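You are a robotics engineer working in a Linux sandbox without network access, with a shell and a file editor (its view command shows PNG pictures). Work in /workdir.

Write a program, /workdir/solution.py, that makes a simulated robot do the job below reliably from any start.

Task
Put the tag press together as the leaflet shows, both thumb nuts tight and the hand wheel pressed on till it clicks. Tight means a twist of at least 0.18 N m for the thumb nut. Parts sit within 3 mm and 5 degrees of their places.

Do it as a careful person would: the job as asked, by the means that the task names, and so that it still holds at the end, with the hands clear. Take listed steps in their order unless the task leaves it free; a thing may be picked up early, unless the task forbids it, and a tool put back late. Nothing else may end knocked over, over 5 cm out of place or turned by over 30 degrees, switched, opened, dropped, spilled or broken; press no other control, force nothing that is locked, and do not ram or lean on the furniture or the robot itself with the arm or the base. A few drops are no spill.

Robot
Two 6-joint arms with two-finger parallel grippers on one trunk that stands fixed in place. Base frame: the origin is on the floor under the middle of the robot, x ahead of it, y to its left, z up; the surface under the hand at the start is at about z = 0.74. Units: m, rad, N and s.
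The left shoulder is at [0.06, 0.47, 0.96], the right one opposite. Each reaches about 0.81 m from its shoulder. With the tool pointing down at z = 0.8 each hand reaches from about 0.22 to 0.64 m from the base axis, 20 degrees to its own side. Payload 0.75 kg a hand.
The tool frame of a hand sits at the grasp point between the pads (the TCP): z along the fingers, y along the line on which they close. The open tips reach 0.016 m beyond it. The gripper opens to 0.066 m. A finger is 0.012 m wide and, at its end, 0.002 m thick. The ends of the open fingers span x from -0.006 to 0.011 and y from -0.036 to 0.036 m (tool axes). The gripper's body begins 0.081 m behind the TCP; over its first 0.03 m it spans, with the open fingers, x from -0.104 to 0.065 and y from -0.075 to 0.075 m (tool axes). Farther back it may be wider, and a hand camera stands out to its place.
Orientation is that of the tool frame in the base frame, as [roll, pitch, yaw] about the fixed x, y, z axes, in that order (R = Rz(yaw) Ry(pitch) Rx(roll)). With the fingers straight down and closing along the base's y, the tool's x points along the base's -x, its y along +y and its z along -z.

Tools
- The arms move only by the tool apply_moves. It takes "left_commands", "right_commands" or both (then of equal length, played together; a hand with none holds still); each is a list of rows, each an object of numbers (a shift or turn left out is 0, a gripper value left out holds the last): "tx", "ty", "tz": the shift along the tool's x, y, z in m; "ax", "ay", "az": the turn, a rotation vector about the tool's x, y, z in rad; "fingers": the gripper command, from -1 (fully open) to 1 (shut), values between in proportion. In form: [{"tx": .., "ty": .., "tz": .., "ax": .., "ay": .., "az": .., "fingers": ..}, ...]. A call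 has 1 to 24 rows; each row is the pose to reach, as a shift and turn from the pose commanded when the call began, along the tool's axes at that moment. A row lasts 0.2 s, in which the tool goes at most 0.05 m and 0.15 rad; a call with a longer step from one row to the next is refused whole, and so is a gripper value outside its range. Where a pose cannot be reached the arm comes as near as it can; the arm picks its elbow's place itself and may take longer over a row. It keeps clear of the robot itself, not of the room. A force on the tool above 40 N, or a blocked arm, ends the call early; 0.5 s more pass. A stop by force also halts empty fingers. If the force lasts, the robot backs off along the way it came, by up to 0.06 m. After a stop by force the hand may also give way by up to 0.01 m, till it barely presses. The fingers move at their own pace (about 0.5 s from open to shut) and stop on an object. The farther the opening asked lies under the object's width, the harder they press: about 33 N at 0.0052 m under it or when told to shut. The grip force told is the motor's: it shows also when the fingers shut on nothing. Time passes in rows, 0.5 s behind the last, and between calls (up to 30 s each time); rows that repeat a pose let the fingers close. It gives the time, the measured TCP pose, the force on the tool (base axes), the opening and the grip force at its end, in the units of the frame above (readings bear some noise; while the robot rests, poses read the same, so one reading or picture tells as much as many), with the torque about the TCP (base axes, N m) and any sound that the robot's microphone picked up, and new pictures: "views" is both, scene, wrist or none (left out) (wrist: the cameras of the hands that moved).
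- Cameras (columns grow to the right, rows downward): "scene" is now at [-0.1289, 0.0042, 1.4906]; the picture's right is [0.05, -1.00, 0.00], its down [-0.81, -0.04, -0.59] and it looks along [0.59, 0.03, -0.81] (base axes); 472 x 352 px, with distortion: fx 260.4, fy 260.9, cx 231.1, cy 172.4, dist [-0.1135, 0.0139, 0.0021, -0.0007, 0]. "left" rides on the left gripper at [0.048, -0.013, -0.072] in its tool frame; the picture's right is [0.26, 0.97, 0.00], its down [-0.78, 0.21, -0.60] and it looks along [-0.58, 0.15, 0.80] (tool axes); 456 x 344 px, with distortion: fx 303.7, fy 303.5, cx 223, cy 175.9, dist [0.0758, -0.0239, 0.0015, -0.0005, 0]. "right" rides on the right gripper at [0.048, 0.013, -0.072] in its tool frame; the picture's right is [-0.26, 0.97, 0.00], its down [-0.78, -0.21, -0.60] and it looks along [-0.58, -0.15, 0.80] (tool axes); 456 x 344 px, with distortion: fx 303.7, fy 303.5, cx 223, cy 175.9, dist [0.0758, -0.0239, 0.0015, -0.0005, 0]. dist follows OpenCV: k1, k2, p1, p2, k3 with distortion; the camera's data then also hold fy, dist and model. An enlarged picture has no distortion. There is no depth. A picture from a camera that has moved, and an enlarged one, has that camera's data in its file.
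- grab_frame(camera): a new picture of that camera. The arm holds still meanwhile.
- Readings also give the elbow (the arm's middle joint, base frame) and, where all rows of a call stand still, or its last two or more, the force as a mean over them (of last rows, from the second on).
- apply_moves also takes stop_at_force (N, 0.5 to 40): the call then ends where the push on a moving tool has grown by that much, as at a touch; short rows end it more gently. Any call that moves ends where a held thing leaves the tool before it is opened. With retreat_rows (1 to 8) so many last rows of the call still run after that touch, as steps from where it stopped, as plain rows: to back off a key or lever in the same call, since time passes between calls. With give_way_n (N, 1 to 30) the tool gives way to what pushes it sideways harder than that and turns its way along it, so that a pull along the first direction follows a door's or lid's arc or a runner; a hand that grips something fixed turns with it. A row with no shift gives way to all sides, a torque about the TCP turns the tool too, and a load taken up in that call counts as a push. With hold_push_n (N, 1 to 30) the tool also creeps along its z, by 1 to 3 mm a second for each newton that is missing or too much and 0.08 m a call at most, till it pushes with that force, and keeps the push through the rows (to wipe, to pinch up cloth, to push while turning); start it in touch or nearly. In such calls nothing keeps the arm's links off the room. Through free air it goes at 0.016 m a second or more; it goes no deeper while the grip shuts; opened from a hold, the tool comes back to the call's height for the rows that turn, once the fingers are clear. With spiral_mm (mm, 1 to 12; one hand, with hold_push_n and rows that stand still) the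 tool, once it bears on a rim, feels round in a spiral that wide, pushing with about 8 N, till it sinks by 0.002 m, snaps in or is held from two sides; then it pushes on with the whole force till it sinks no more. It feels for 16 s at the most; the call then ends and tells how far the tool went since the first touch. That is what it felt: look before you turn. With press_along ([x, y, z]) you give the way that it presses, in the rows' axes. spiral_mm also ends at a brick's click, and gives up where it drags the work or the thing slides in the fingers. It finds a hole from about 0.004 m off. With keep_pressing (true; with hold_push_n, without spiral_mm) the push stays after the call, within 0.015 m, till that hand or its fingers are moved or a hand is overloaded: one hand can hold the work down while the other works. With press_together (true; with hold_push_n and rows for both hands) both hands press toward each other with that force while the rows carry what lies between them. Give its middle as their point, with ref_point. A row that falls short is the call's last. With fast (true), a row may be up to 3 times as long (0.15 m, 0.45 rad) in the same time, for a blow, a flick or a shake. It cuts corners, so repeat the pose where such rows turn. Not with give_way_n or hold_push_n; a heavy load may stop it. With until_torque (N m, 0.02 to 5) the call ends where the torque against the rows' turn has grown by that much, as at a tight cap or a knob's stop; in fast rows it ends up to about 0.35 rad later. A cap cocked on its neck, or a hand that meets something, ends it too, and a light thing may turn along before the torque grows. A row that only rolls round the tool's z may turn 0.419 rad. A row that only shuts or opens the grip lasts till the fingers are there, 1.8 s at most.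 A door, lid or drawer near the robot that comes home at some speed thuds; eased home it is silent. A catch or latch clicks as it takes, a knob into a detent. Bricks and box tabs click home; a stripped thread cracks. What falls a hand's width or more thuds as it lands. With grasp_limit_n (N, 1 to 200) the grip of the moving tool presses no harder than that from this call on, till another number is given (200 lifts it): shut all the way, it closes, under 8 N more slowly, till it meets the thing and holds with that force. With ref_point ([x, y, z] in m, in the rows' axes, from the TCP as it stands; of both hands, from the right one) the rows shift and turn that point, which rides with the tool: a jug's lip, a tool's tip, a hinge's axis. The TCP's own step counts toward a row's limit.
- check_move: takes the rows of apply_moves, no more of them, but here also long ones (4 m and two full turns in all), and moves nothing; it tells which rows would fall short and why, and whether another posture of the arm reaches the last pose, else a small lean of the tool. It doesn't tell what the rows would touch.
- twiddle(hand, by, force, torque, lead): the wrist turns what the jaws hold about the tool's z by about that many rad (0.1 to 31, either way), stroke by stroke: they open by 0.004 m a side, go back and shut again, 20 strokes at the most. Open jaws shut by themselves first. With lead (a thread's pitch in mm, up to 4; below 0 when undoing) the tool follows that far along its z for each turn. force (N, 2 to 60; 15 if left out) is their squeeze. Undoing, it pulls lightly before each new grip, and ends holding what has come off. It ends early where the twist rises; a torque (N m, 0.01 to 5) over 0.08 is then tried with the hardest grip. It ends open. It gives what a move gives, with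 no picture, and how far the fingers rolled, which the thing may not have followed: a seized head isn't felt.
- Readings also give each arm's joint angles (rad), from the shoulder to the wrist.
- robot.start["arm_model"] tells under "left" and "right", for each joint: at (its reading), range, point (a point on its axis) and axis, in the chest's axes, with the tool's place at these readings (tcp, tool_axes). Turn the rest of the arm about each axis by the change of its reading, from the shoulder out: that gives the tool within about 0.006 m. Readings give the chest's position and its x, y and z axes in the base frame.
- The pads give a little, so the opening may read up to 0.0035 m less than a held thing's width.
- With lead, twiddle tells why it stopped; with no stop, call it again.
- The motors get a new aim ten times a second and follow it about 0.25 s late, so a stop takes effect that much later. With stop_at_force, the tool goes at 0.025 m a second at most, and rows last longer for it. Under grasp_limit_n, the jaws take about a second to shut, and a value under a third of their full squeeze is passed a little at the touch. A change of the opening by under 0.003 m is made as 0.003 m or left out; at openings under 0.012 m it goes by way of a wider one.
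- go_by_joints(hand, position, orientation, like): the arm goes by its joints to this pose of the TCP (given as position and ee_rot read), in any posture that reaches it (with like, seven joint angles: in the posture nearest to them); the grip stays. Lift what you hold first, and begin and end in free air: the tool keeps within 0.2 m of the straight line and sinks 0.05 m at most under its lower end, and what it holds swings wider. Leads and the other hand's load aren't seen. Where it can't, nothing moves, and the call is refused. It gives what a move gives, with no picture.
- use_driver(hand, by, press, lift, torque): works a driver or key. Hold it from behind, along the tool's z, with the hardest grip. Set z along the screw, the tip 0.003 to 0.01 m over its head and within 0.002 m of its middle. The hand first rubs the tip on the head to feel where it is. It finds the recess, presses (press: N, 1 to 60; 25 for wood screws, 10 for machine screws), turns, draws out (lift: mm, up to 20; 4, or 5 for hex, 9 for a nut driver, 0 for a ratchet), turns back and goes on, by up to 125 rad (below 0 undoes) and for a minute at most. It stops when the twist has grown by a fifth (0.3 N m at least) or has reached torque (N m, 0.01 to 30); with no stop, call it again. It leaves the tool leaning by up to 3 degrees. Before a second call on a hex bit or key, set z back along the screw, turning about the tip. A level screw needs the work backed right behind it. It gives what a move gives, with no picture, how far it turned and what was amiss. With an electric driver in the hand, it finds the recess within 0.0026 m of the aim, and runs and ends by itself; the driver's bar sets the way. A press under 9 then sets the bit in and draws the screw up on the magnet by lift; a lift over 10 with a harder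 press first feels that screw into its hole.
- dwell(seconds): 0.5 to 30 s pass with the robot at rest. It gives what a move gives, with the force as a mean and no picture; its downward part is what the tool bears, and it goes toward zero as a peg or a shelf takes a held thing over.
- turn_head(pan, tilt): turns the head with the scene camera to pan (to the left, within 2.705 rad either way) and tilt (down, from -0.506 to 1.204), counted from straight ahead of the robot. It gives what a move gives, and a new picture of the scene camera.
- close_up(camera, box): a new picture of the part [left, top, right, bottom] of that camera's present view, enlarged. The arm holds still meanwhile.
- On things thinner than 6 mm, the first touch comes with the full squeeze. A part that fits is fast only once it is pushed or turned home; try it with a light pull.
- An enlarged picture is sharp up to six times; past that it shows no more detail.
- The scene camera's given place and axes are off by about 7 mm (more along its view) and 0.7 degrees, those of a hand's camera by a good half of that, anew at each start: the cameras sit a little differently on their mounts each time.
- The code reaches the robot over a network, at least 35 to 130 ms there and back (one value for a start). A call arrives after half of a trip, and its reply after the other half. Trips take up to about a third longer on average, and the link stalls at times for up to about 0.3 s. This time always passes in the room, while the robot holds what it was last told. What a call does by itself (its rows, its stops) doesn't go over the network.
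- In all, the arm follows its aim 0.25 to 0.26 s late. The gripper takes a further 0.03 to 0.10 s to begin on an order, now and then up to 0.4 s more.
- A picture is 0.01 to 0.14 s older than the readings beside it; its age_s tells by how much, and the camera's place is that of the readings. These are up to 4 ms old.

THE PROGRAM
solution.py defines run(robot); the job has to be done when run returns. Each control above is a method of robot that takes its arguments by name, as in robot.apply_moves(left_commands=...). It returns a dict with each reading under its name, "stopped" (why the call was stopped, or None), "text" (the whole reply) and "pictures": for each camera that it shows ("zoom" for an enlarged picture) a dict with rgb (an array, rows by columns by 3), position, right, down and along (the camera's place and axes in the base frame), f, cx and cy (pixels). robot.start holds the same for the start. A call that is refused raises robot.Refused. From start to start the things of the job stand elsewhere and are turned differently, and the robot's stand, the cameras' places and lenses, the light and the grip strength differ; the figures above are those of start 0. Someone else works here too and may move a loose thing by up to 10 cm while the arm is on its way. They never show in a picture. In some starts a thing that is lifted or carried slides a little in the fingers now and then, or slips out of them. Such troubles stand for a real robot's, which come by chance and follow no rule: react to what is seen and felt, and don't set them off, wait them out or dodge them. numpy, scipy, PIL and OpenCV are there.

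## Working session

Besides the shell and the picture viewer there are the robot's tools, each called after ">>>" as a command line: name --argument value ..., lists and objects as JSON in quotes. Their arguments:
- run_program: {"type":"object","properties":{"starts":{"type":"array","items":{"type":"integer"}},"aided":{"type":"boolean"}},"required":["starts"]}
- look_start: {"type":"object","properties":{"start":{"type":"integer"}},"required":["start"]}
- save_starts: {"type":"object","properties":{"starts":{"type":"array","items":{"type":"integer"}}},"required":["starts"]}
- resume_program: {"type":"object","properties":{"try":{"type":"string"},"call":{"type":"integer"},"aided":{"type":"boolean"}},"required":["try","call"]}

Start 0 reads:
t: 0.0
left_position: [0.418, 0.3411, 1.0774]
left_ee_rot: [3.136, -0.021, 3.14]
left_ft_force: [-0.1, 0.5, 0.4]
left_moment: [0.01, 0.01, -0.02]
left_width: 0.066
left_grip_force: 0.0
left_joint angles: [0.346, 0.089, 0.0, 1.403, 0.002, 1.672, 0.342]
left_elbow: [0.1409, 0.441, 1.2539]
right_position: [0.3464, -0.0572, 0.9711]
right_ee_rot: [-3.122, -0.014, -3.135]
right_ft_force: [0.4, -0.6, -0.1]
right_moment: [-0.01, 0.02, 0.01]
right_width: 0.066
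right_grip_force: 0.0
right_joint angles: [0.963, 0.55, 0.0, 1.068, 0.002, 1.548, 0.956]
right_elbow: [0.1781, -0.3, 1.185]
chest position: [0.0, 0.0001, 0.9599]
chest axes: [[1.0, 0.0, 0.0], [0.0, 1.0, 0.0], [0.0, 0.0, 1.0]]
head pan, tilt: [0.054, 0.939]
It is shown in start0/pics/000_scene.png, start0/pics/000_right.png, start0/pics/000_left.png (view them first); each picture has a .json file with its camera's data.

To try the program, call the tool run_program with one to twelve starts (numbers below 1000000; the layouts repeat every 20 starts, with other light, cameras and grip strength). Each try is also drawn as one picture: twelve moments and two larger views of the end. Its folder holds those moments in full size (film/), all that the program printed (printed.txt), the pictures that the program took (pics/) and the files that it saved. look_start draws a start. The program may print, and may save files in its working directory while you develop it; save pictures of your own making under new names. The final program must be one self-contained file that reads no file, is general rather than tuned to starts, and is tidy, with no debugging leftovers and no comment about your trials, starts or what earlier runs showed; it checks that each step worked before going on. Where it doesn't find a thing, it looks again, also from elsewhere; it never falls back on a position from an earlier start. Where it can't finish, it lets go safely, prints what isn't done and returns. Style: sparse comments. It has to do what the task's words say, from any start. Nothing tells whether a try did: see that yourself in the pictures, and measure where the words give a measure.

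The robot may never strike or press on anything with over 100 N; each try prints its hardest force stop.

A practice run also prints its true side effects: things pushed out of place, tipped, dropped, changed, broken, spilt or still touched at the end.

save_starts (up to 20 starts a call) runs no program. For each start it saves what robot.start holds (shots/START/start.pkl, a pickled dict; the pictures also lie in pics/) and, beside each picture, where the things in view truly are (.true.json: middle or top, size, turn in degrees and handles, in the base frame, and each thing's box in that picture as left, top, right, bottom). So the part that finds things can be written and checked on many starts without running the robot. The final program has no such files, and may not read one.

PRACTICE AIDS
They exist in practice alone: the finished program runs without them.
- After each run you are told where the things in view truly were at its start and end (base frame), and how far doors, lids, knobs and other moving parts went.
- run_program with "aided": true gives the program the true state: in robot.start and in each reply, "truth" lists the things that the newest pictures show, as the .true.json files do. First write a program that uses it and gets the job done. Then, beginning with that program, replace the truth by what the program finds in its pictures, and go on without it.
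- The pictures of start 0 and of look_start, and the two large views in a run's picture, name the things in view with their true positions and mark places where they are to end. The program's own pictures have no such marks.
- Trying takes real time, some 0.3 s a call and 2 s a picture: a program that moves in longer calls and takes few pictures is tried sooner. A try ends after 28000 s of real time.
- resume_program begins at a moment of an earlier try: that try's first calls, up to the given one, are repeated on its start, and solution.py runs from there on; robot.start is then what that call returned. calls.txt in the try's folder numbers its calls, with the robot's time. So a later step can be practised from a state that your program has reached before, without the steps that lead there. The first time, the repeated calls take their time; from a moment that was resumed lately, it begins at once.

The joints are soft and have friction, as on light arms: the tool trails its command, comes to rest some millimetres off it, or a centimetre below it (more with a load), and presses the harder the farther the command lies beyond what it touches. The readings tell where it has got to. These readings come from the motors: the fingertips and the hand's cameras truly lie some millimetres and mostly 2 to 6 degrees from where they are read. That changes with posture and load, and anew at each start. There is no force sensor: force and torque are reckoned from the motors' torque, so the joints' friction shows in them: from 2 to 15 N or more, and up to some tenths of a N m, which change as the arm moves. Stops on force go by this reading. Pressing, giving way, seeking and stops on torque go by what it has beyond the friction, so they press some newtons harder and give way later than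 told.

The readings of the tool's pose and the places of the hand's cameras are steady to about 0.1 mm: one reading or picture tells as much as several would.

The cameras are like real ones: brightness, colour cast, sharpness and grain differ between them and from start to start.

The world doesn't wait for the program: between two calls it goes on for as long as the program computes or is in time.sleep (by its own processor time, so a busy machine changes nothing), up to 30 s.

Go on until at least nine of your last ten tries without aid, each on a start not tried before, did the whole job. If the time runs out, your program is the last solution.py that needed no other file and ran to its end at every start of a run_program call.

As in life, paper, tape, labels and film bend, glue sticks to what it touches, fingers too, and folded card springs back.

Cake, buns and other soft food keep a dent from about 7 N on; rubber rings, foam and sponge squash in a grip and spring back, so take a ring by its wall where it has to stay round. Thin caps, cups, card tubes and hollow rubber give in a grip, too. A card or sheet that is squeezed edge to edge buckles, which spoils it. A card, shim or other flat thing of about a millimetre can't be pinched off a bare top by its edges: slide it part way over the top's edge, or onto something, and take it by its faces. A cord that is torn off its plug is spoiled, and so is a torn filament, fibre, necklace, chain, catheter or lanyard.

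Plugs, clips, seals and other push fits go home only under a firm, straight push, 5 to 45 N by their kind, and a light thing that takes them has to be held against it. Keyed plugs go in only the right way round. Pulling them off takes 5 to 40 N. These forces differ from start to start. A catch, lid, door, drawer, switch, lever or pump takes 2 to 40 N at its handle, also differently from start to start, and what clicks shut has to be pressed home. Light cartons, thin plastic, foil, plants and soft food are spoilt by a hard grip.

```bash
cd /workdir; ls -laR . | head -50; cat start0/pics/*.json; nproc; python3 -c "import cv2, scipy, numpy; print(cv2.__version__, scipy.__version__, numpy.__version__)"
```

```text
.:
total 16
drwxr-xr-x  4 agent agent 4096 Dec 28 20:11 .
drwxr-xr-x 22 root  root  4096 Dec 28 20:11 ..
drwxr-xr-x  2 agent agent 4096 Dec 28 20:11 pics
drwxr-xr-x  3 agent agent 4096 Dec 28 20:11 start0

./pics:
total 8
drwxr-xr-x 2 agent agent 4096 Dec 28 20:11 .
drwxr-xr-x 4 agent agent 4096 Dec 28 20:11 ..

./start0:
total 12
drwxr-xr-x 3 agent agent 4096 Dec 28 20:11 .
drwxr-xr-x 4 agent agent 4096 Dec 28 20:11 ..
drwxr-xr-x 2 agent agent 4096 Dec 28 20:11 pics

./start0/pics:
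total 664
drwxr-xr-x 2 agent agent   4096 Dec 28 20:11 .
drwxr-xr-x 3 agent agent   4096 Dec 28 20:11 ..
-rw-r--r-- 1 agent agent    276 Jan  1  1970 000_left.json
-rw-r--r-- 1 agent agent 218574 Jan  1  1970 000_left.png
-rw-r--r-- 1 agent agent    278 Jan  1  1970 000_right.json
-rw-r--r-- 1 agent agent 209352 Jan  1  1970 000_right.png
-rw-r--r-- 1 agent agent    277 Jan  1  1970 000_scene.json
-rw-r--r-- 1 agent agent 224822 Jan  1  1970 000_scene.png
{"position": [0.3707, 0.3288, 1.1505], "right": [-0.2541, 0.9672, 0.0102], "down": [0.7887, 0.2011, 0.581], "along": [0.5598, 0.1557, -0.8139], "f": 303.7, "cx": 223.0, "cy": 175.9, "fy": 303.5, "dist": [0.0758, -0.0239, 0.0015, -0.0005, 0], "model": "radial", "age_s": 0.044}{"position": [0.2987, -0.044, 1.0432], "right": [0.2493, 0.9681, -0.0232], "down": [0.786, -0.1882, 0.5889], "along": [0.5658, -0.1649, -0.8079], "f": 303.7, "cx": 223.0, "cy": 175.9, "fy": 303.5, "dist": [0.0758, -0.0239, 0.0015, -0.0005, 0], "model": "radial", "age_s": 0.039}{"position": [-0.1289, 0.0042, 1.4906], "right": [0.0541, -0.9985, 0.0], "down": [-0.8053, -0.0437, -0.5912], "along": [0.5904, 0.032, -0.8065], "f": 260.4, "cx": 231.1, "cy": 172.4, "fy": 260.9, "dist": [-0.1135, 0.0139, 0.0021, -0.0007, 0], "model": "radial", "age_s": 0.046}2
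4.12.0 1.16.1 2.3.5
```

View /workdir/start0/pics/000_scene.png

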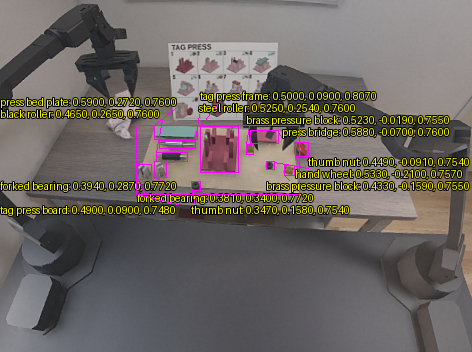

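View /workdir/start0/pics/000_right.png

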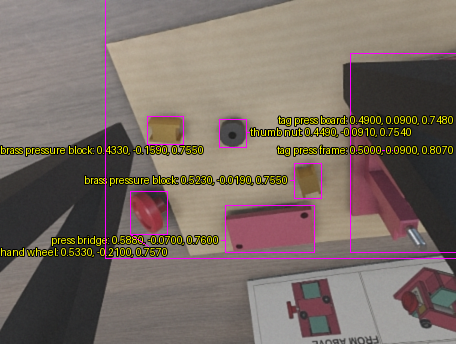

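View /workdir/start0/pics/000_left.png

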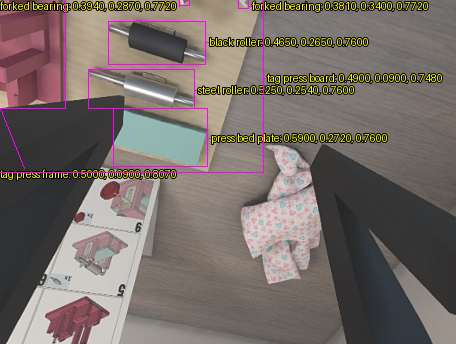

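```bash
cd /workdir; cat > solution.py <<'EOF'
import numpy as np
from PIL import Image
def run(robot):
    s=robot.start
    for k,v in s.items():
        if k!='pictures': print(k, ':', v)
    i=0
    for box in ([160,35,290,125],[165,40,225,85],[195,40,255,85],[225,40,285,85],[165,68,225,113],[195,68,255,113],[225,68,285,113],[125,110,215,185],[185,115,265,185],[235,115,325,185]):
        r=robot.close_up(camera='scene',box=box)
        p=r['pictures']['zoom']
        print({k:v for k,v in p.items() if k!='rgb'}, p['rgb'].shape)
    print(r['text'])
EOF
```

```text
(no output)
```

>>> run_program --starts '[0]' --aided true

```text
start 0: the program ran to its end; ended at 1 s after 10 calls; force stops 0; side effects: none; picture: runs/001_start0/film.png
truly, at the start (base frame, m): forked bearing middle [0.394, 0.287, 0.772], turned 124.0 degrees; brass pressure block middle [0.433, -0.159, 0.755], turned 166.0 degrees; forked bearing middle [0.381, 0.34, 0.772], turned 156.0 degrees; brass pressure block middle [0.523, -0.019, 0.755], turned 99.0 degrees; black roller middle [0.465, 0.265, 0.76], turned 0.0 degrees; steel roller middle [0.525, 0.254, 0.76], turned 1.0 degrees; press bed plate middle [0.59, 0.272, 0.76], turned 0.0 degrees; press bridge middle [0.588, -0.07, 0.76], turned -90.0 degrees; thumb nut middle [0.449, -0.091, 0.754], turned -21.0 degrees; thumb nut middle [0.347, 0.158, 0.754], turned -158.0 degrees; hand wheel middle [0.533, -0.21, 0.757], turned 148.0 degrees; tag press frame middle [0.5, 0.09, 0.807], turned -90.0 degrees; tag press board middle [0.49, 0.09, 0.748], turned -90.0 degrees
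truly, at the end (base frame, m): forked bearing middle [0.394, 0.287, 0.772], turned 124.0 degrees; brass pressure block middle [0.433, -0.159, 0.755], turned 166.0 degrees; forked bearing middle [0.381, 0.34, 0.772], turned 156.0 degrees; brass pressure block middle [0.523, -0.019, 0.755], turned 99.0 degrees; black roller middle [0.465, 0.265, 0.76], turned 0.0 degrees; steel roller middle [0.525, 0.254, 0.76], turned 1.0 degrees; press bed plate middle [0.59, 0.272, 0.76], turned 0.0 degrees; press bridge middle [0.588, -0.07, 0.76], turned -90.0 degrees; thumb nut middle [0.449, -0.091, 0.754], turned -21.0 degrees; thumb nut middle [0.347, 0.158, 0.754], turned -158.0 degrees; hand wheel middle [0.533, -0.21, 0.757], turned 148.0 degrees; tag press frame middle [0.5, 0.09, 0.807], turned -90.0 degrees; tag press board middle [0.49, 0.09, 0.748], turned -90.0 degrees
ray([ 0.0541, -0.9985,  0.    ]), 'down': array([-0.8053, -0.0437, -0.5912]), 'along': array([ 0.5904,  0.032 , -0.8065]), 'f': 905.4, 'cx': 258.0, 'cy': 507.5, 'age_s': 0.026} (351, 472, 3)
{'position': array([-0.1289,  0.0042,  1.4906]), 'right': array([ 0.0541, -0.9985,  0.    ]), 'down': array([-0.8053, -0.0437, -0.5912]), 'along': array([ 0.5904,  0.032 , -0.8065]), 'f': 1853.3, 'cx': 502.5, 'cy': 980.9, 'age_s': 0.036} (351, 472, 3)
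{'position': array([-0.1289,  0.0042,  1.4906]), 'right': array([ 0.0541, -0.9985,  0.    ]), 'down': array([-0.8053, -0.0436, -0.5912]), 'along': array([ 0.5904,  0.032 , -0.8065]), 'f': 1883.7, 'cx': 281.6, 'cy': 991.3, 'age_s': 0.033} (351, 472, 3)
{'position': array([-0.1289,  0.0042,  1.4906]), 'right': array([ 0.0541, -0.9985,  0.    ]), 'down': array([-0.8053, -0.0437, -0.5912]), 'along': array([ 0.5904,  0.032 , -0.8065]), 'f': 1864.6, 'cx': 57.6, 'cy': 984.7, 'age_s': 0.02} (351, 472, 3)
{'position': array([-0.1289,  0.0042,  1.4906]), 'right': array([ 0.0541, -0.9985,  0.    ]), 'down': array([-0.8053, -0.0437, -0.5912]), 'along': array([ 0.5904,  0.032 , -0.8065]), 'f': 1923.2, 'cx': 509.3, 'cy': 791.8, 'age_s': 0.03} (351, 472, 3)
{'position': array([-0.1289,  0.0042,  1.4906]), 'right': array([ 0.0541, -0.9985,  0.    ]), 'down': array([-0.8053, -0.0436, -0.5912]), 'along': array([ 0.5904,  0.032 , -0.8065]), 'f': 1947.6, 'cx': 282.4, 'cy': 797.4, 'age_s': 0.037} (351, 472, 3)
{'position': array([-0.1289,  0.0042,  1.4906]), 'right': array([ 0.0541, -0.9985,  0.    ]), 'down': array([-0.8053, -0.0437, -0.5912]), 'along': array([ 0.5904,  0.032 , -0.8065]), 'f': 1931.2, 'cx': 53.5, 'cy': 793.6, 'age_s': 0.048} (351, 472, 3)
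{'position': array([-0.1289,  0.0042,  1.4906]), 'right': array([ 0.0541, -0.9985,  0.    ]), 'down': array([-0.8053, -0.0437, -0.5912]), 'along': array([ 0.5904,  0.032 , -0.8065]), 'f': 1189.2, 'cx': 521.3, 'cy': 292.6, 'age_s': 0.025} (351, 472, 3)
{'position': array([-0.1289,  0.0042,  1.4906]), 'right': array([ 0.0541, -0.9985,  0.    ]), 'down': array([-0.8053, -0.0437, -0.5912]), 'along': array([ 0.5904,  0.032 , -0.8065]), 'f': 1294.7, 'cx': 266.5, 'cy': 288.0, 'age_s': 0.022} (351, 472, 3)
{'position': array([-0.1289,  0.0042,  1.4906]), 'right': array([ 0.0541, -0.9985,  0.    ]), 'down': array([-0.8053, -0.0436, -0.5912]), 'along': array([ 0.5904,  0.032 , -0.8065]), 'f': 1278.5, 'cx': -9.5, 'cy': 288.3, 'age_s': 0.032} (351, 472, 3)
4.91 times; it has an f, cx and cy of its own
```

>>> save_starts --starts '[0,1,2,3,4,5,6,7,8,9,10,11,12,13,14,15,16,17,18,19]'

```text
shots/0: start.pkl, pics/000_scene.true.json, pics/000_right.true.json, pics/000_left.true.json
shots/1: start.pkl, pics/000_scene.true.json, pics/000_right.true.json, pics/000_left.true.json
shots/2: start.pkl, pics/000_scene.true.json, pics/000_right.true.json, pics/000_left.true.json
shots/3: start.pkl, pics/000_scene.true.json, pics/000_right.true.json, pics/000_left.true.json
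shots/4: start.pkl, pics/000_scene.true.json, pics/000_right.true.json, pics/000_left.true.json
shots/5: start.pkl, pics/000_scene.true.json, pics/000_right.true.json, pics/000_left.true.json
shots/6: start.pkl, pics/000_scene.true.json, pics/000_right.true.json, pics/000_left.true.json
shots/7: start.pkl, pics/000_scene.true.json, pics/000_right.true.json, pics/000_left.true.json
shots/8: start.pkl, pics/000_scene.true.json, pics/000_right.true.json, pics/000_left.true.json
shots/9: start.pkl, pics/000_scene.true.json, pics/000_right.true.json, pics/000_left.true.json
shots/10: start.pkl, pics/000_scene.true.json, pics/000_right.true.json, pics/000_left.true.json
shots/11: start.pkl, pics/000_scene.true.json, pics/000_right.true.json, pics/000_left.true.json
shots/12: start.pkl, pics/000_scene.true.json, pics/000_right.true.json, pics/000_left.true.json
shots/13: start.pkl, pics/000_scene.true.json, pics/000_right.true.json, pics/000_left.true.json
shots/14: start.pkl, pics/000_scene.true.json, pics/000_right.true.json, pics/000_left.true.json
shots/15: start.pkl, pics/000_scene.true.json, pics/000_right.true.json, pics/000_left.true.json
shots/16: start.pkl, pics/000_scene.true.json, pics/000_right.true.json, pics/000_left.true.json
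shots/17: start.pkl, pics/000_scene.true.json, pics/000_right.true.json, pics/000_left.true.json
shots/18: start.pkl, pics/000_scene.true.json, pics/000_right.true.json, pics/000_left.true.json
shots/19: start.pkl, pics/000_scene.true.json, pics/000_right.true.json, pics/000_left.true.json
```

```bash
cd /workdir; ls -R runs/001_start0 | head -80; head -c 7000 runs/001_start0/printed.txt; cat shots/0/pics/000_scene.true.json
```

```text
runs/001_start0:
calls.txt
film
film.png
pics
printed.txt
solution.py

runs/001_start0/film:
00_0s.png
01_0s.png
02_0s.png
03_0s.png
04_0s.png
05_0s.png
06_1s.png
07_1s.png
08_1s.png
09_1s.png
10_1s.png
11_1s.png

runs/001_start0/pics:
000_left.json
000_left.png
000_right.json
000_right.png
000_scene.json
000_scene.png
001_zoom.json
001_zoom.png
002_zoom.json
002_zoom.png
003_zoom.json
003_zoom.png
004_zoom.json
004_zoom.png
005_zoom.json
005_zoom.png
006_zoom.json
006_zoom.png
007_zoom.json
007_zoom.png
008_zoom.json
008_zoom.png
009_zoom.json
009_zoom.png
010_zoom.json
010_zoom.png
stopped : None
text : t: 0.0
left_position: [0.418, 0.3411, 1.0774]
left_ee_rot: [3.136, -0.021, 3.14]
left_ft_force: [-0.1, 0.5, 0.4]
left_moment: [0.01, 0.01, -0.02]
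left_width: 0.066
left_grip_force: 0.0
left_joint angles: [0.346, 0.089, 0.0, 1.403, 0.002, 1.672, 0.342]
left_elbow: [0.1409, 0.441, 1.2539]
right_position: [0.3464, -0.0572, 0.9711]
right_ee_rot: [-3.122, -0.014, -3.135]
right_ft_force: [0.4, -0.6, -0.1]
right_moment: [-0.01, 0.02, 0.01]
right_width: 0.066
right_grip_force: 0.0
right_joint angles: [0.963, 0.55, 0.0, 1.068, 0.002, 1.548, 0.956]
right_elbow: [0.1781, -0.3, 1.185]
chest position: [0.0, 0.0001, 0.9599]
chest axes: [[1.0, 0.0, 0.0], [0.0, 1.0, 0.0], [0.0, 0.0, 1.0]]
head pan, tilt: [0.054, 0.939]
t : 0.0
left_position : [0.418, 0.3411, 1.0774]
left_ee_rot : [3.136, -0.021, 3.14]
left_ft_force : [-0.1, 0.5, 0.4]
left_moment : [0.01, 0.01, -0.02]
left_width : 0.066
left_grip_force : 0.0
left_joint angles : [0.346, 0.089, 0.0, 1.403, 0.002, 1.672, 0.342]
left_elbow : [0.1409, 0.441, 1.2539]
right_position : [0.3464, -0.0572, 0.9711]
right_ee_rot : [-3.122, -0.014, -3.135]
right_ft_force : [0.4, -0.6, -0.1]
right_moment : [-0.01, 0.02, 0.01]
right_width : 0.066
right_grip_force : 0.0
right_joint angles : [0.963, 0.55, 0.0, 1.068, 0.002, 1.548, 0.956]
right_elbow : [0.1781, -0.3, 1.185]
chest position : [0.0, 0.0001, 0.9599]
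chest axes : [[1.0, 0.0, 0.0], [0.0, 1.0, 0.0], [0.0, 0.0, 1.0]]
head pan, tilt : [0.054, 0.939]
truth : [{'name': 'forked bearing', 'centre': [0.394, 0.287, 0.772], 'size': [0.02, 0.032, 0.052], 'yaw': 124.0, 'tilt': 0, 'foot_top_z': [0.746, 0.798]}, {'name': 'brass pressure block', 'centre': [0.433, -0.159, 0.755], 'size': [0.02, 0.032, 0.019], 'yaw': 166.0, 'tilt': 0, 'foot_top_z': [0.746, 0.765]}, {'name': 'forked bearing', 'centre': [0.381, 0.34, 0.772], 'size': [0.02, 0.032, 0.052], 'yaw': 156.0, 'tilt': 0, 'foot_top_z': [0.746, 0.798]}, {'name': 'brass pressure block', 'centre': [0.523, -0.019, 0.755], 'size': [0.02, 0.032, 0.019], 'yaw': 99.0, 'tilt': 0, 'foot_top_z': [0.746, 0.765]}, {'name': 'black roller', 'centre': [0.465, 0.265, 0.76], 'size': [0.028, 0.028, 0.114], 'yaw': 0.0, 'tilt': 90, 'foot_top_z': [0.746, 0.774]}, {'name': 'steel roller', 'centre': [0.525, 0.254, 0.76], 'size': [0.028, 0.028, 0.135], 'yaw': 1.0, 'tilt': 90, 'foot_top_z': [0.746, 0.774]}, {'name': 'press bed plate', 'centre': [0.59, 0.272, 0.76], 'size': [0.058, 0.156, 0.008], 'yaw': 0.0, 'tilt': 0, 'foot_top_z': [0.756, 0.764]}, {'name': 'press bridge', 'centre': [0.588, -0.07, 0.76], 'size': [0.104, 0.056, 0.008], 'yaw': -90.0, 'tilt': 0, 'foot_top_z': [0.756, 0.764]}, {'name': 'thumb nut', 'centre': [0.449, -0.091, 0.754], 'size': [0.028, 0.027, 0.016], 'yaw': -21.0, 'tilt': 0, 'foot_top_z': [0.746, 0.762]}, {'name': 'thumb nut', 'centre': [0.347, 0.158, 0.754], 'size': [0.028, 0.027, 0.016], 'yaw': -158.0, 'tilt': 0, 'foot_top_z': [0.746, 0.762]}, {'name': 'hand wheel', 'centre': [0.533, -0.21, 0.757], 'size': [0.054, 0.054, 0.028], 'yaw': 148.0, 'tilt': 44, 'foot_top_z': [0.721, 0.794]}, {'name': 'tag press frame', 'centre': [0.5, 0.09, 0.807], 'size': [0.124, 0.17, 0.122], 'yaw':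 -90.0, 'tilt': 0, 'foot_top_z': [0.746, 0.868]}, {'name': 'tag press board', 'centre': [0.49, 0.09, 0.748], 'size': [0.56, 0.29, 0.016], 'yaw': -90.0, 'tilt': 0, 'foot_top_z': [0.74, 0.756]}]
arm_model : {'left': {'at': [0.34505, 0.08849, 0.0, 1.40359, 0.00175, 1.6715, 0.34278], 'range': [[-3.05433, 3.05433], [-1.81514, 1.22173], [0.0, 0.0], [0.03491, 3.10669], [-3.05433, 3.05433], [-1.8326, 2.19911], [-3.05433, 3.05433]], 'point': [[0.06, 0.47, -0.048], [0.06, 0.47, 0.0], [0.06, 0.47, 0.0], [0.1408, 0.441, 0.2936], [0.3284, 0.3736, 0.3093], [0.4222, 0.3398, 0.3171], [0.42, 0.3405, 0.2124]], 'axis': [[0.0, 0.0, -1.0], [0.3382, 0.9411, 0.0], [0.0, 0.0, 0.0], [0.3382, 0.9411, 0.0], [-0.9382, 0.3371, -0.0786], [0.3383, 0.941, -0.0017], [0.0214, -0.0059, 0.9998]], 'slides': [False, False, False, False, False, False, False], 'tcp': [0.418, 0.341, 0.1174], 'tool_axes': [[-0.9998, 0.0016, 0.0206], [0.0017, 1.0, 0.0058], [-0.0206, 0.0059, -0.9998]]}, 'right': {'at': [0.96342, 0.54978, 0.0, 1.06727, 0.0014, 1.54881, 0.95574], 'range': [[-3.05433, 3.05433], [-1.81514, 1.22173], [0.0, 0.0], [0.03491, 3.10669], [-3.05433, 3.05433], [-1.8326, 2.19911], [-3.05433, 3.05433]], 'point': [[0.06, -0.47, -0.0481], [0.06, -0.47, 0.0], [0.06, -0.47, 0.0], [0.1784, -0.2996, 0.2247], [0.2924, -0.1355, 0.2154], [0.3494, -0.0535, 0.2108], [0.3479, -0.0555, 0.1061]], 'axis': [[0.0, 0.0, 1.0], [-0.8212, 0.5706, 0.0], [0.0, 0.0, 0.0], [-0.8212, 0.5706, 0.0], [0.57, 0.8203, -0.0463], [-0.8212, 0.5707, 0.0013], [-0.0149, -0.0192, -0.9997]], 'slides': [False, False, False, False, False, False, False], 'tcp': [0.3465, -0.0573, 0.0111], 'tool_axes': [[-0.9999, -0.0069, 0.0143], [-0.0071, 0.9998, -0.0191], [-0.0141, -0.0192, -0.9997]]}}
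{'position': array([-0.1289,  0.0042,  1.4906]), 'right': array([ 0.0541, -0.9985,  0.    ]), 'down': array([-0.8053, -0.0437, -0.5912]), 'along': array([ 0.5904,  0.032 , -0.8065]), 'f': 905.4, 'cx': 258.0, 'cy': 507.5, 'age_s': 0.026} (351, 472, 3)
{'position': array([-0.1289,  0.0042,  1.4906]), 'right': array([ 0.0541, -0.9985,  0.    ]), 'down': array([-0.8053, -0.0437, -0.5912]), 'along': array([ 0.5904,  0.032 , -0.8065]), 'f': 1853.3, 'cx': 502.5, 'cy': 980.9, 'age_s': 0.036} (351, 472, 3)
{'position': array([-0.1289,  0.0042,  1.4906]), 'right': array([ 0.0541, -0.9985,  0.    ]), 'down': array([-0.8053, -0.0436, -0.5912]), 'along': array([ 0.5904,  0.032 , -0.8065]), 'f': 1883.7, 'cx': 281.6, 'cy': 991.3, 'age_s': 0.033} (351, 472, 3)
{'position': array([-0.1289,  0.0042,  1.4906]), 'right': array([ 0.0541, -0.9985,  0.    ]), 'down': array([-0.8053, -0.0437, -0.5912]), 'along': array([ 0.5904,  0.032 , -0.8065]), 'f': 1864.6, 'cx': 57.6, 'cy': 984.7, 'age_s': 0.02} (351, 472, 3)
{'position': array([-0.1289,  0.0042,  1.4906]), 'right': array([ 0.0541, -0.9985,  0.    ]), 'down': array([-0.8053, -0.0437, -0.5912]), 'along': array([ 0.5904,  0.032 , -0.8065]), 'f': 1923.2, 'cx': 509.3, 'cy': 791.8, 'age_s': 0.03} (351, 472, 3)
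{'position': array([-0.1289,  0.0042,  1.4906]), 'right': array([ 0.0541, -0.9985,  0.    ]), 'down': array([-0.8053, -0.0436, -0.5912]), 'along': array([ 0.5904,  0.032 , -0.8065]), 'f': 1947.6, 'cx': 282.4, 'cy': 797.4, 'age_s': 0.037} (351, 472, 3)
{'position': array([-0.1289,  0.0042,  1.4906]), 'right': array([ 0.0541, -0.9985,  0.    ]), 'down': array([-0.8053, -0.0437, -0.5912]), 'along': array([ 0.5904,  0.032 , -0.8065]), 'f': 1931.2, 'cx': 53.5, 'cy': 793.6, 'age_s': 0.048} (351, 472, 3)
{'position': array([-0.1289,  0.0042,  1.4906]), 'right': array([ 0.0541, -0.9985,  0.    ]), 'down': array([-0.8053, -0.0437, -0.5912]), 'along': array([ 0.5904,  0.032 , -0.8065]), 'f': 1189.2, 'cx': 521.3, 'cy': 292.6, 'age_s': 0.025} (351, 472, 3)
{'position': array([-0.1289,  0.0042,  1.4906]), 'right': array([ 0.0541, -0.9985,  0{"time_s": 0.0, "things": [{"name": "forked bearing", "centre": [0.394, 0.287, 0.772], "size": [0.02, 0.032, 0.052], "yaw": 124.0, "tilt": 0, "foot_top_z": [0.746, 0.798], "box": [154, 161, 166, 177]}, {"name": "brass pressure block", "centre": [0.433, -0.159, 0.755], "size": [0.02, 0.032, 0.019], "yaw": 166.0, "tilt": 0, "foot_top_z": [0.746, 0.765], "box": [284, 165, 294, 175]}, {"name": "forked bearing", "centre": [0.381, 0.34, 0.772], "size": [0.02, 0.032, 0.052], "yaw": 156.0, "tilt": 0, "foot_top_z": [0.746, 0.798], "box": [137, 164, 151, 179]}, {"name": "brass pressure block", "centre": [0.523, -0.019, 0.755], "size": [0.02, 0.032, 0.019], "yaw": 99.0, "tilt": 0, "foot_top_z": [0.746, 0.765], "box": [246, 144, 253, 154]}, {"name": "black roller", "centre": [0.465, 0.265, 0.76], "size": [0.028, 0.028, 0.114], "yaw": 0.0, "tilt": 90, "foot_top_z": [0.746, 0.774], "box": [156, 152, 187, 161]}, {"name": "steel roller", "centre": [0.525, 0.254,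 0.76], "size": [0.028, 0.028, 0.135], "yaw": 1.0, "tilt": 90, "foot_top_z": [0.746, 0.774], "box": [159, 140, 195, 148]}, {"name": "press bed plate", "centre": [0.59, 0.272, 0.76], "size": [0.058, 0.156, 0.008], "yaw": 0.0, "tilt": 0, "foot_top_z": [0.756, 0.764], "box": [154, 125, 197, 139]}, {"name": "press bridge", "centre": [0.588, -0.07, 0.76], "size": [0.104, 0.056, 0.008], "yaw": -90.0, "tilt": 0, "foot_top_z": [0.756, 0.764], "box": [250, 130, 278, 143]}, {"name": "thumb nut", "centre": [0.449, -0.091, 0.754], "size": [0.028, 0.027, 0.016], "yaw": -21.0, "tilt": 0, "foot_top_z": [0.746, 0.762], "box": [266, 161, 274, 169]}, {"name": "thumb nut", "centre": [0.347, 0.158, 0.754], "size": [0.028, 0.027, 0.016], "yaw": -158.0, "tilt": 0, "foot_top_z": [0.746, 0.762], "box": [191, 181, 200, 190]}, {"name": "hand wheel", "centre": [0.533, -0.21, 0.757], "size": [0.054, 0.054, 0.028], "yaw": 148.0, "tilt": 44, "foot_top_z": [0.721, 0.794], "box": [295, 142, 308, 156]}, {"name": "tag press frame", "centre": [0.5, 0.09, 0.807], "size": [0.124, 0.17, 0.122], "yaw": -90.0, "tilt": 0, "foot_top_z": [0.746, 0.868], "box": [200, 126, 238, 172]}, {"name": "tag press board", "centre": [0.49, 0.09, 0.748], "size": [0.56, 0.29, 0.016], "yaw": -90.0, "tilt": 0, "foot_top_z": [0.74, 0.756], "box": [136, 125, 299, 194]}]}
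```

```bash
cd /workdir; mkdir -p tmp; cat > montage.py <<'EOF'
import sys
from PIL import Image
def montage(files, out, cols=3, scale=1.0):
    ims=[Image.open(f).convert('RGB') for f in files]
    w=max(i.width for i in ims); h=max(i.height for i in ims)
    w2,h2=int(w*scale),int(h*scale)
    rows=(len(ims)+cols-1)//cols
    M=Image.new('RGB',(cols*w2,rows*h2))
    for k,i in enumerate(ims):
        M.paste(i.resize((int(i.width*scale),int(i.height*scale)),Image.LANCZOS),((k%cols)*w2,(k//cols)*h2))
    M.save(out)
if __name__=='__main__':
    montage(sys.argv[4:],sys.argv[1],int(sys.argv[2]),float(sys.argv[3]))
EOF
python3 montage.py tmp/a.png 3 1.3 runs/001_start0/pics/00[2-7]_zoom.png;  python3 montage.py tmp/b.png 2 1.6 runs/001_start0/pics/00[189]_zoom.png runs/001_start0/pics/010_zoom.png
```

```text
(no output)
```

View /workdir/tmp/a.png

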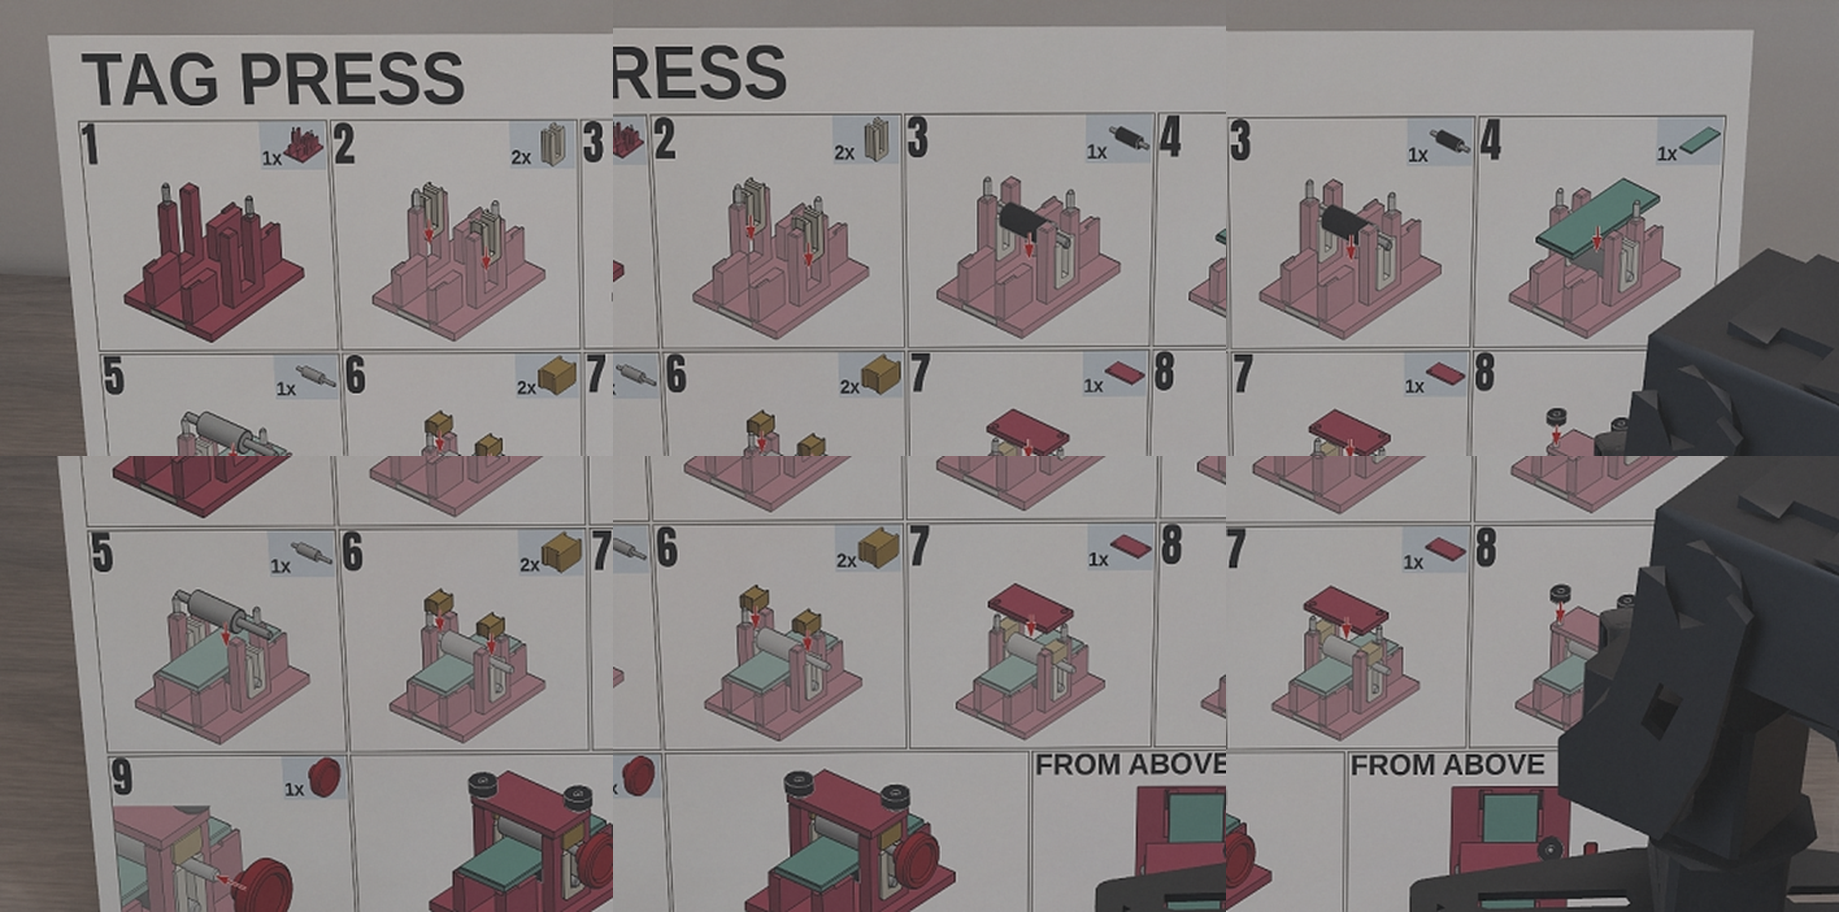

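View /workdir/tmp/b.png

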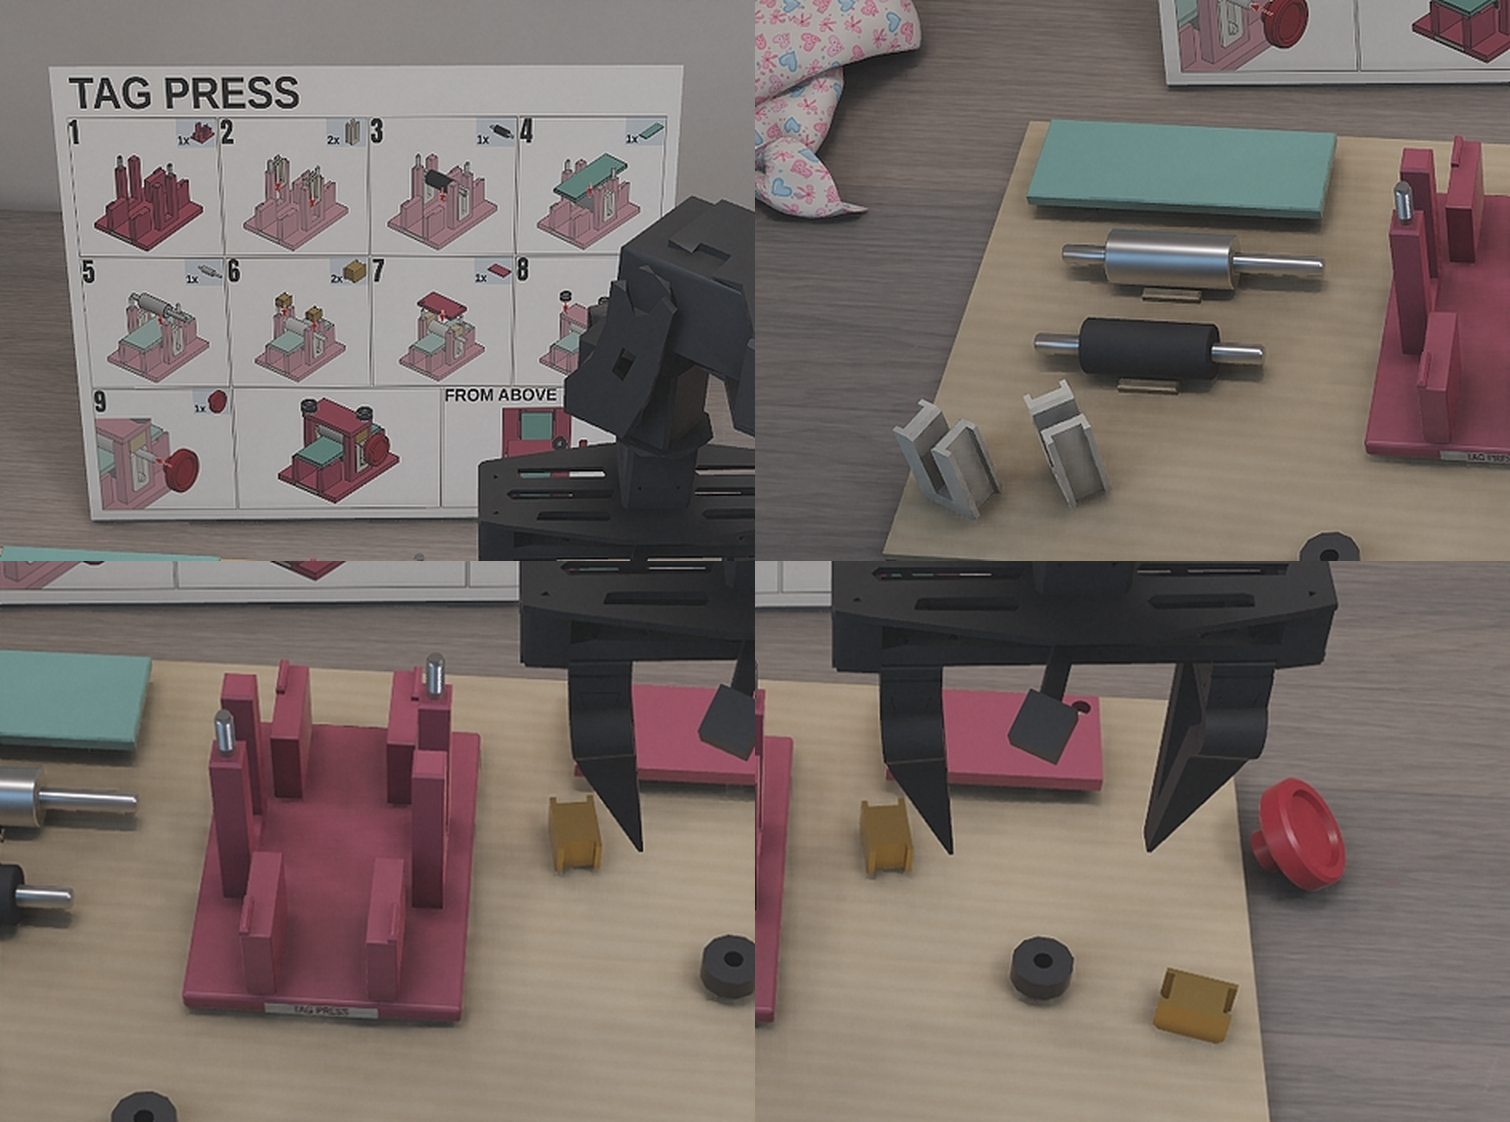

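```bash
cd /workdir; cat > show_truth.py <<'EOF'
import json,pickle,numpy as np
for s in range(20):
    T={}
    things=json.load(open(f'shots/{s}/pics/000_scene.true.json'))['things']
    st=pickle.load(open(f'shots/{s}/start.pkl','rb'))
    print('--',s, st['left_position'],st['right_position'],st['chest position'],st['head pan, tilt'], st['pictures']['scene']['position'])
    for t in things:
        print('   ',t['name'].ljust(22),t['centre'],t['yaw'],t['tilt'],t['foot_top_z'],t['size'])
EOF
python3 show_truth.py | cut -c1-150 | head -150
```

```text
-- 0 [0.418, 0.3411, 1.0774] [0.3464, -0.0572, 0.9711] [0.0, 0.0001, 0.9599] [0.054, 0.939] [-0.1289  0.0042  1.4906]
    forked bearing         [0.394, 0.287, 0.772] 124.0 0 [0.746, 0.798] [0.02, 0.032, 0.052]
    brass pressure block   [0.433, -0.159, 0.755] 166.0 0 [0.746, 0.765] [0.02, 0.032, 0.019]
    forked bearing         [0.381, 0.34, 0.772] 156.0 0 [0.746, 0.798] [0.02, 0.032, 0.052]
    brass pressure block   [0.523, -0.019, 0.755] 99.0 0 [0.746, 0.765] [0.02, 0.032, 0.019]
    black roller           [0.465, 0.265, 0.76] 0.0 90 [0.746, 0.774] [0.028, 0.028, 0.114]
    steel roller           [0.525, 0.254, 0.76] 1.0 90 [0.746, 0.774] [0.028, 0.028, 0.135]
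    press bed plate        [0.59, 0.272, 0.76] 0.0 0 [0.756, 0.764] [0.058, 0.156, 0.008]
    press bridge           [0.588, -0.07, 0.76] -90.0 0 [0.756, 0.764] [0.104, 0.056, 0.008]
    thumb nut              [0.449, -0.091, 0.754] -21.0 0 [0.746, 0.762] [0.028, 0.027, 0.016]
    thumb nut              [0.347, 0.158, 0.754] -158.0 0 [0.746, 0.762] [0.028, 0.027, 0.016]
    hand wheel             [0.533, -0.21, 0.757] 148.0 44 [0.721, 0.794] [0.054, 0.054, 0.028]
    tag press frame        [0.5, 0.09, 0.807] -90.0 0 [0.746, 0.868] [0.124, 0.17, 0.122]
    tag press board        [0.49, 0.09, 0.748] -90.0 0 [0.74, 0.756] [0.56, 0.29, 0.016]
-- 1 [0.3776, 0.1776, 0.9734] [0.3104, -0.1702, 1.1008] [-0.0, 0.0001, 0.9599] [0.037, 0.895] [-0.1262  0.0029  1.494 ]
    forked bearing         [0.366, 0.05, 0.772] 28.0 0 [0.746, 0.798] [0.02, 0.032, 0.052]
    brass pressure block   [0.474, -0.292, 0.755] 138.0 0 [0.746, 0.765] [0.02, 0.032, 0.019]
    forked bearing         [0.344, 0.156, 0.772] 52.0 0 [0.746, 0.798] [0.02, 0.032, 0.052]
    brass pressure block   [0.384, -0.317, 0.755] -168.0 0 [0.746, 0.765] [0.02, 0.032, 0.019]
    black roller           [0.415, 0.115, 0.76] 0.0 90 [0.746, 0.774] [0.028, 0.028, 0.114]
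    steel roller           [0.475, 0.105, 0.76] 1.0 90 [0.746, 0.774] [0.028, 0.028, 0.135]
    press bed plate        [0.54, 0.122, 0.76] 0.0 0 [0.756, 0.764] [0.058, 0.156, 0.008]
    press bridge           [0.538, -0.22, 0.76] -90.0 0 [0.756, 0.764] [0.104, 0.056, 0.008]
    thumb nut              [0.317, -0.298, 0.754] 127.0 0 [0.746, 0.762] [0.028, 0.027, 0.016]
    thumb nut              [0.325, -0.232, 0.754] 172.0 0 [0.746, 0.762] [0.028, 0.027, 0.016]
    hand wheel             [0.317, -0.108, 0.76] -110.0 0 [0.746, 0.774] [0.054, 0.054, 0.028]
    tag press frame        [0.45, -0.06, 0.807] -90.0 0 [0.746, 0.868] [0.124, 0.17, 0.122]
    tag press board        [0.44, -0.06, 0.748] -90.0 0 [0.74, 0.756] [0.56, 0.29, 0.016]Traceback (most recent call last):
  File "/workdir/show_truth.py", line 8, in <module>
    print('   ',t['name'].ljust(22),t['centre'],t['yaw'],t['tilt'],t['foot_top_z'],t['size'])
                                                ~^^^^^^^
KeyError: 'yaw'
```

```bash
cd /workdir; python3 - <<'EOF'
import pickle
from PIL import Image
M=Image.new('RGB',(4*480,5*330))
for s in range(20):
    st=pickle.load(open(f'shots/{s}/start.pkl','rb'))
    im=Image.fromarray(st['pictures']['scene']['rgb']).crop((80,20,400,240)).resize((480,330),Image.LANCZOS)
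    M.paste(im,((s%4)*480,(s//4)*330))
M.save('tmp/a.png')
EOF
```

```text
(no output)
```

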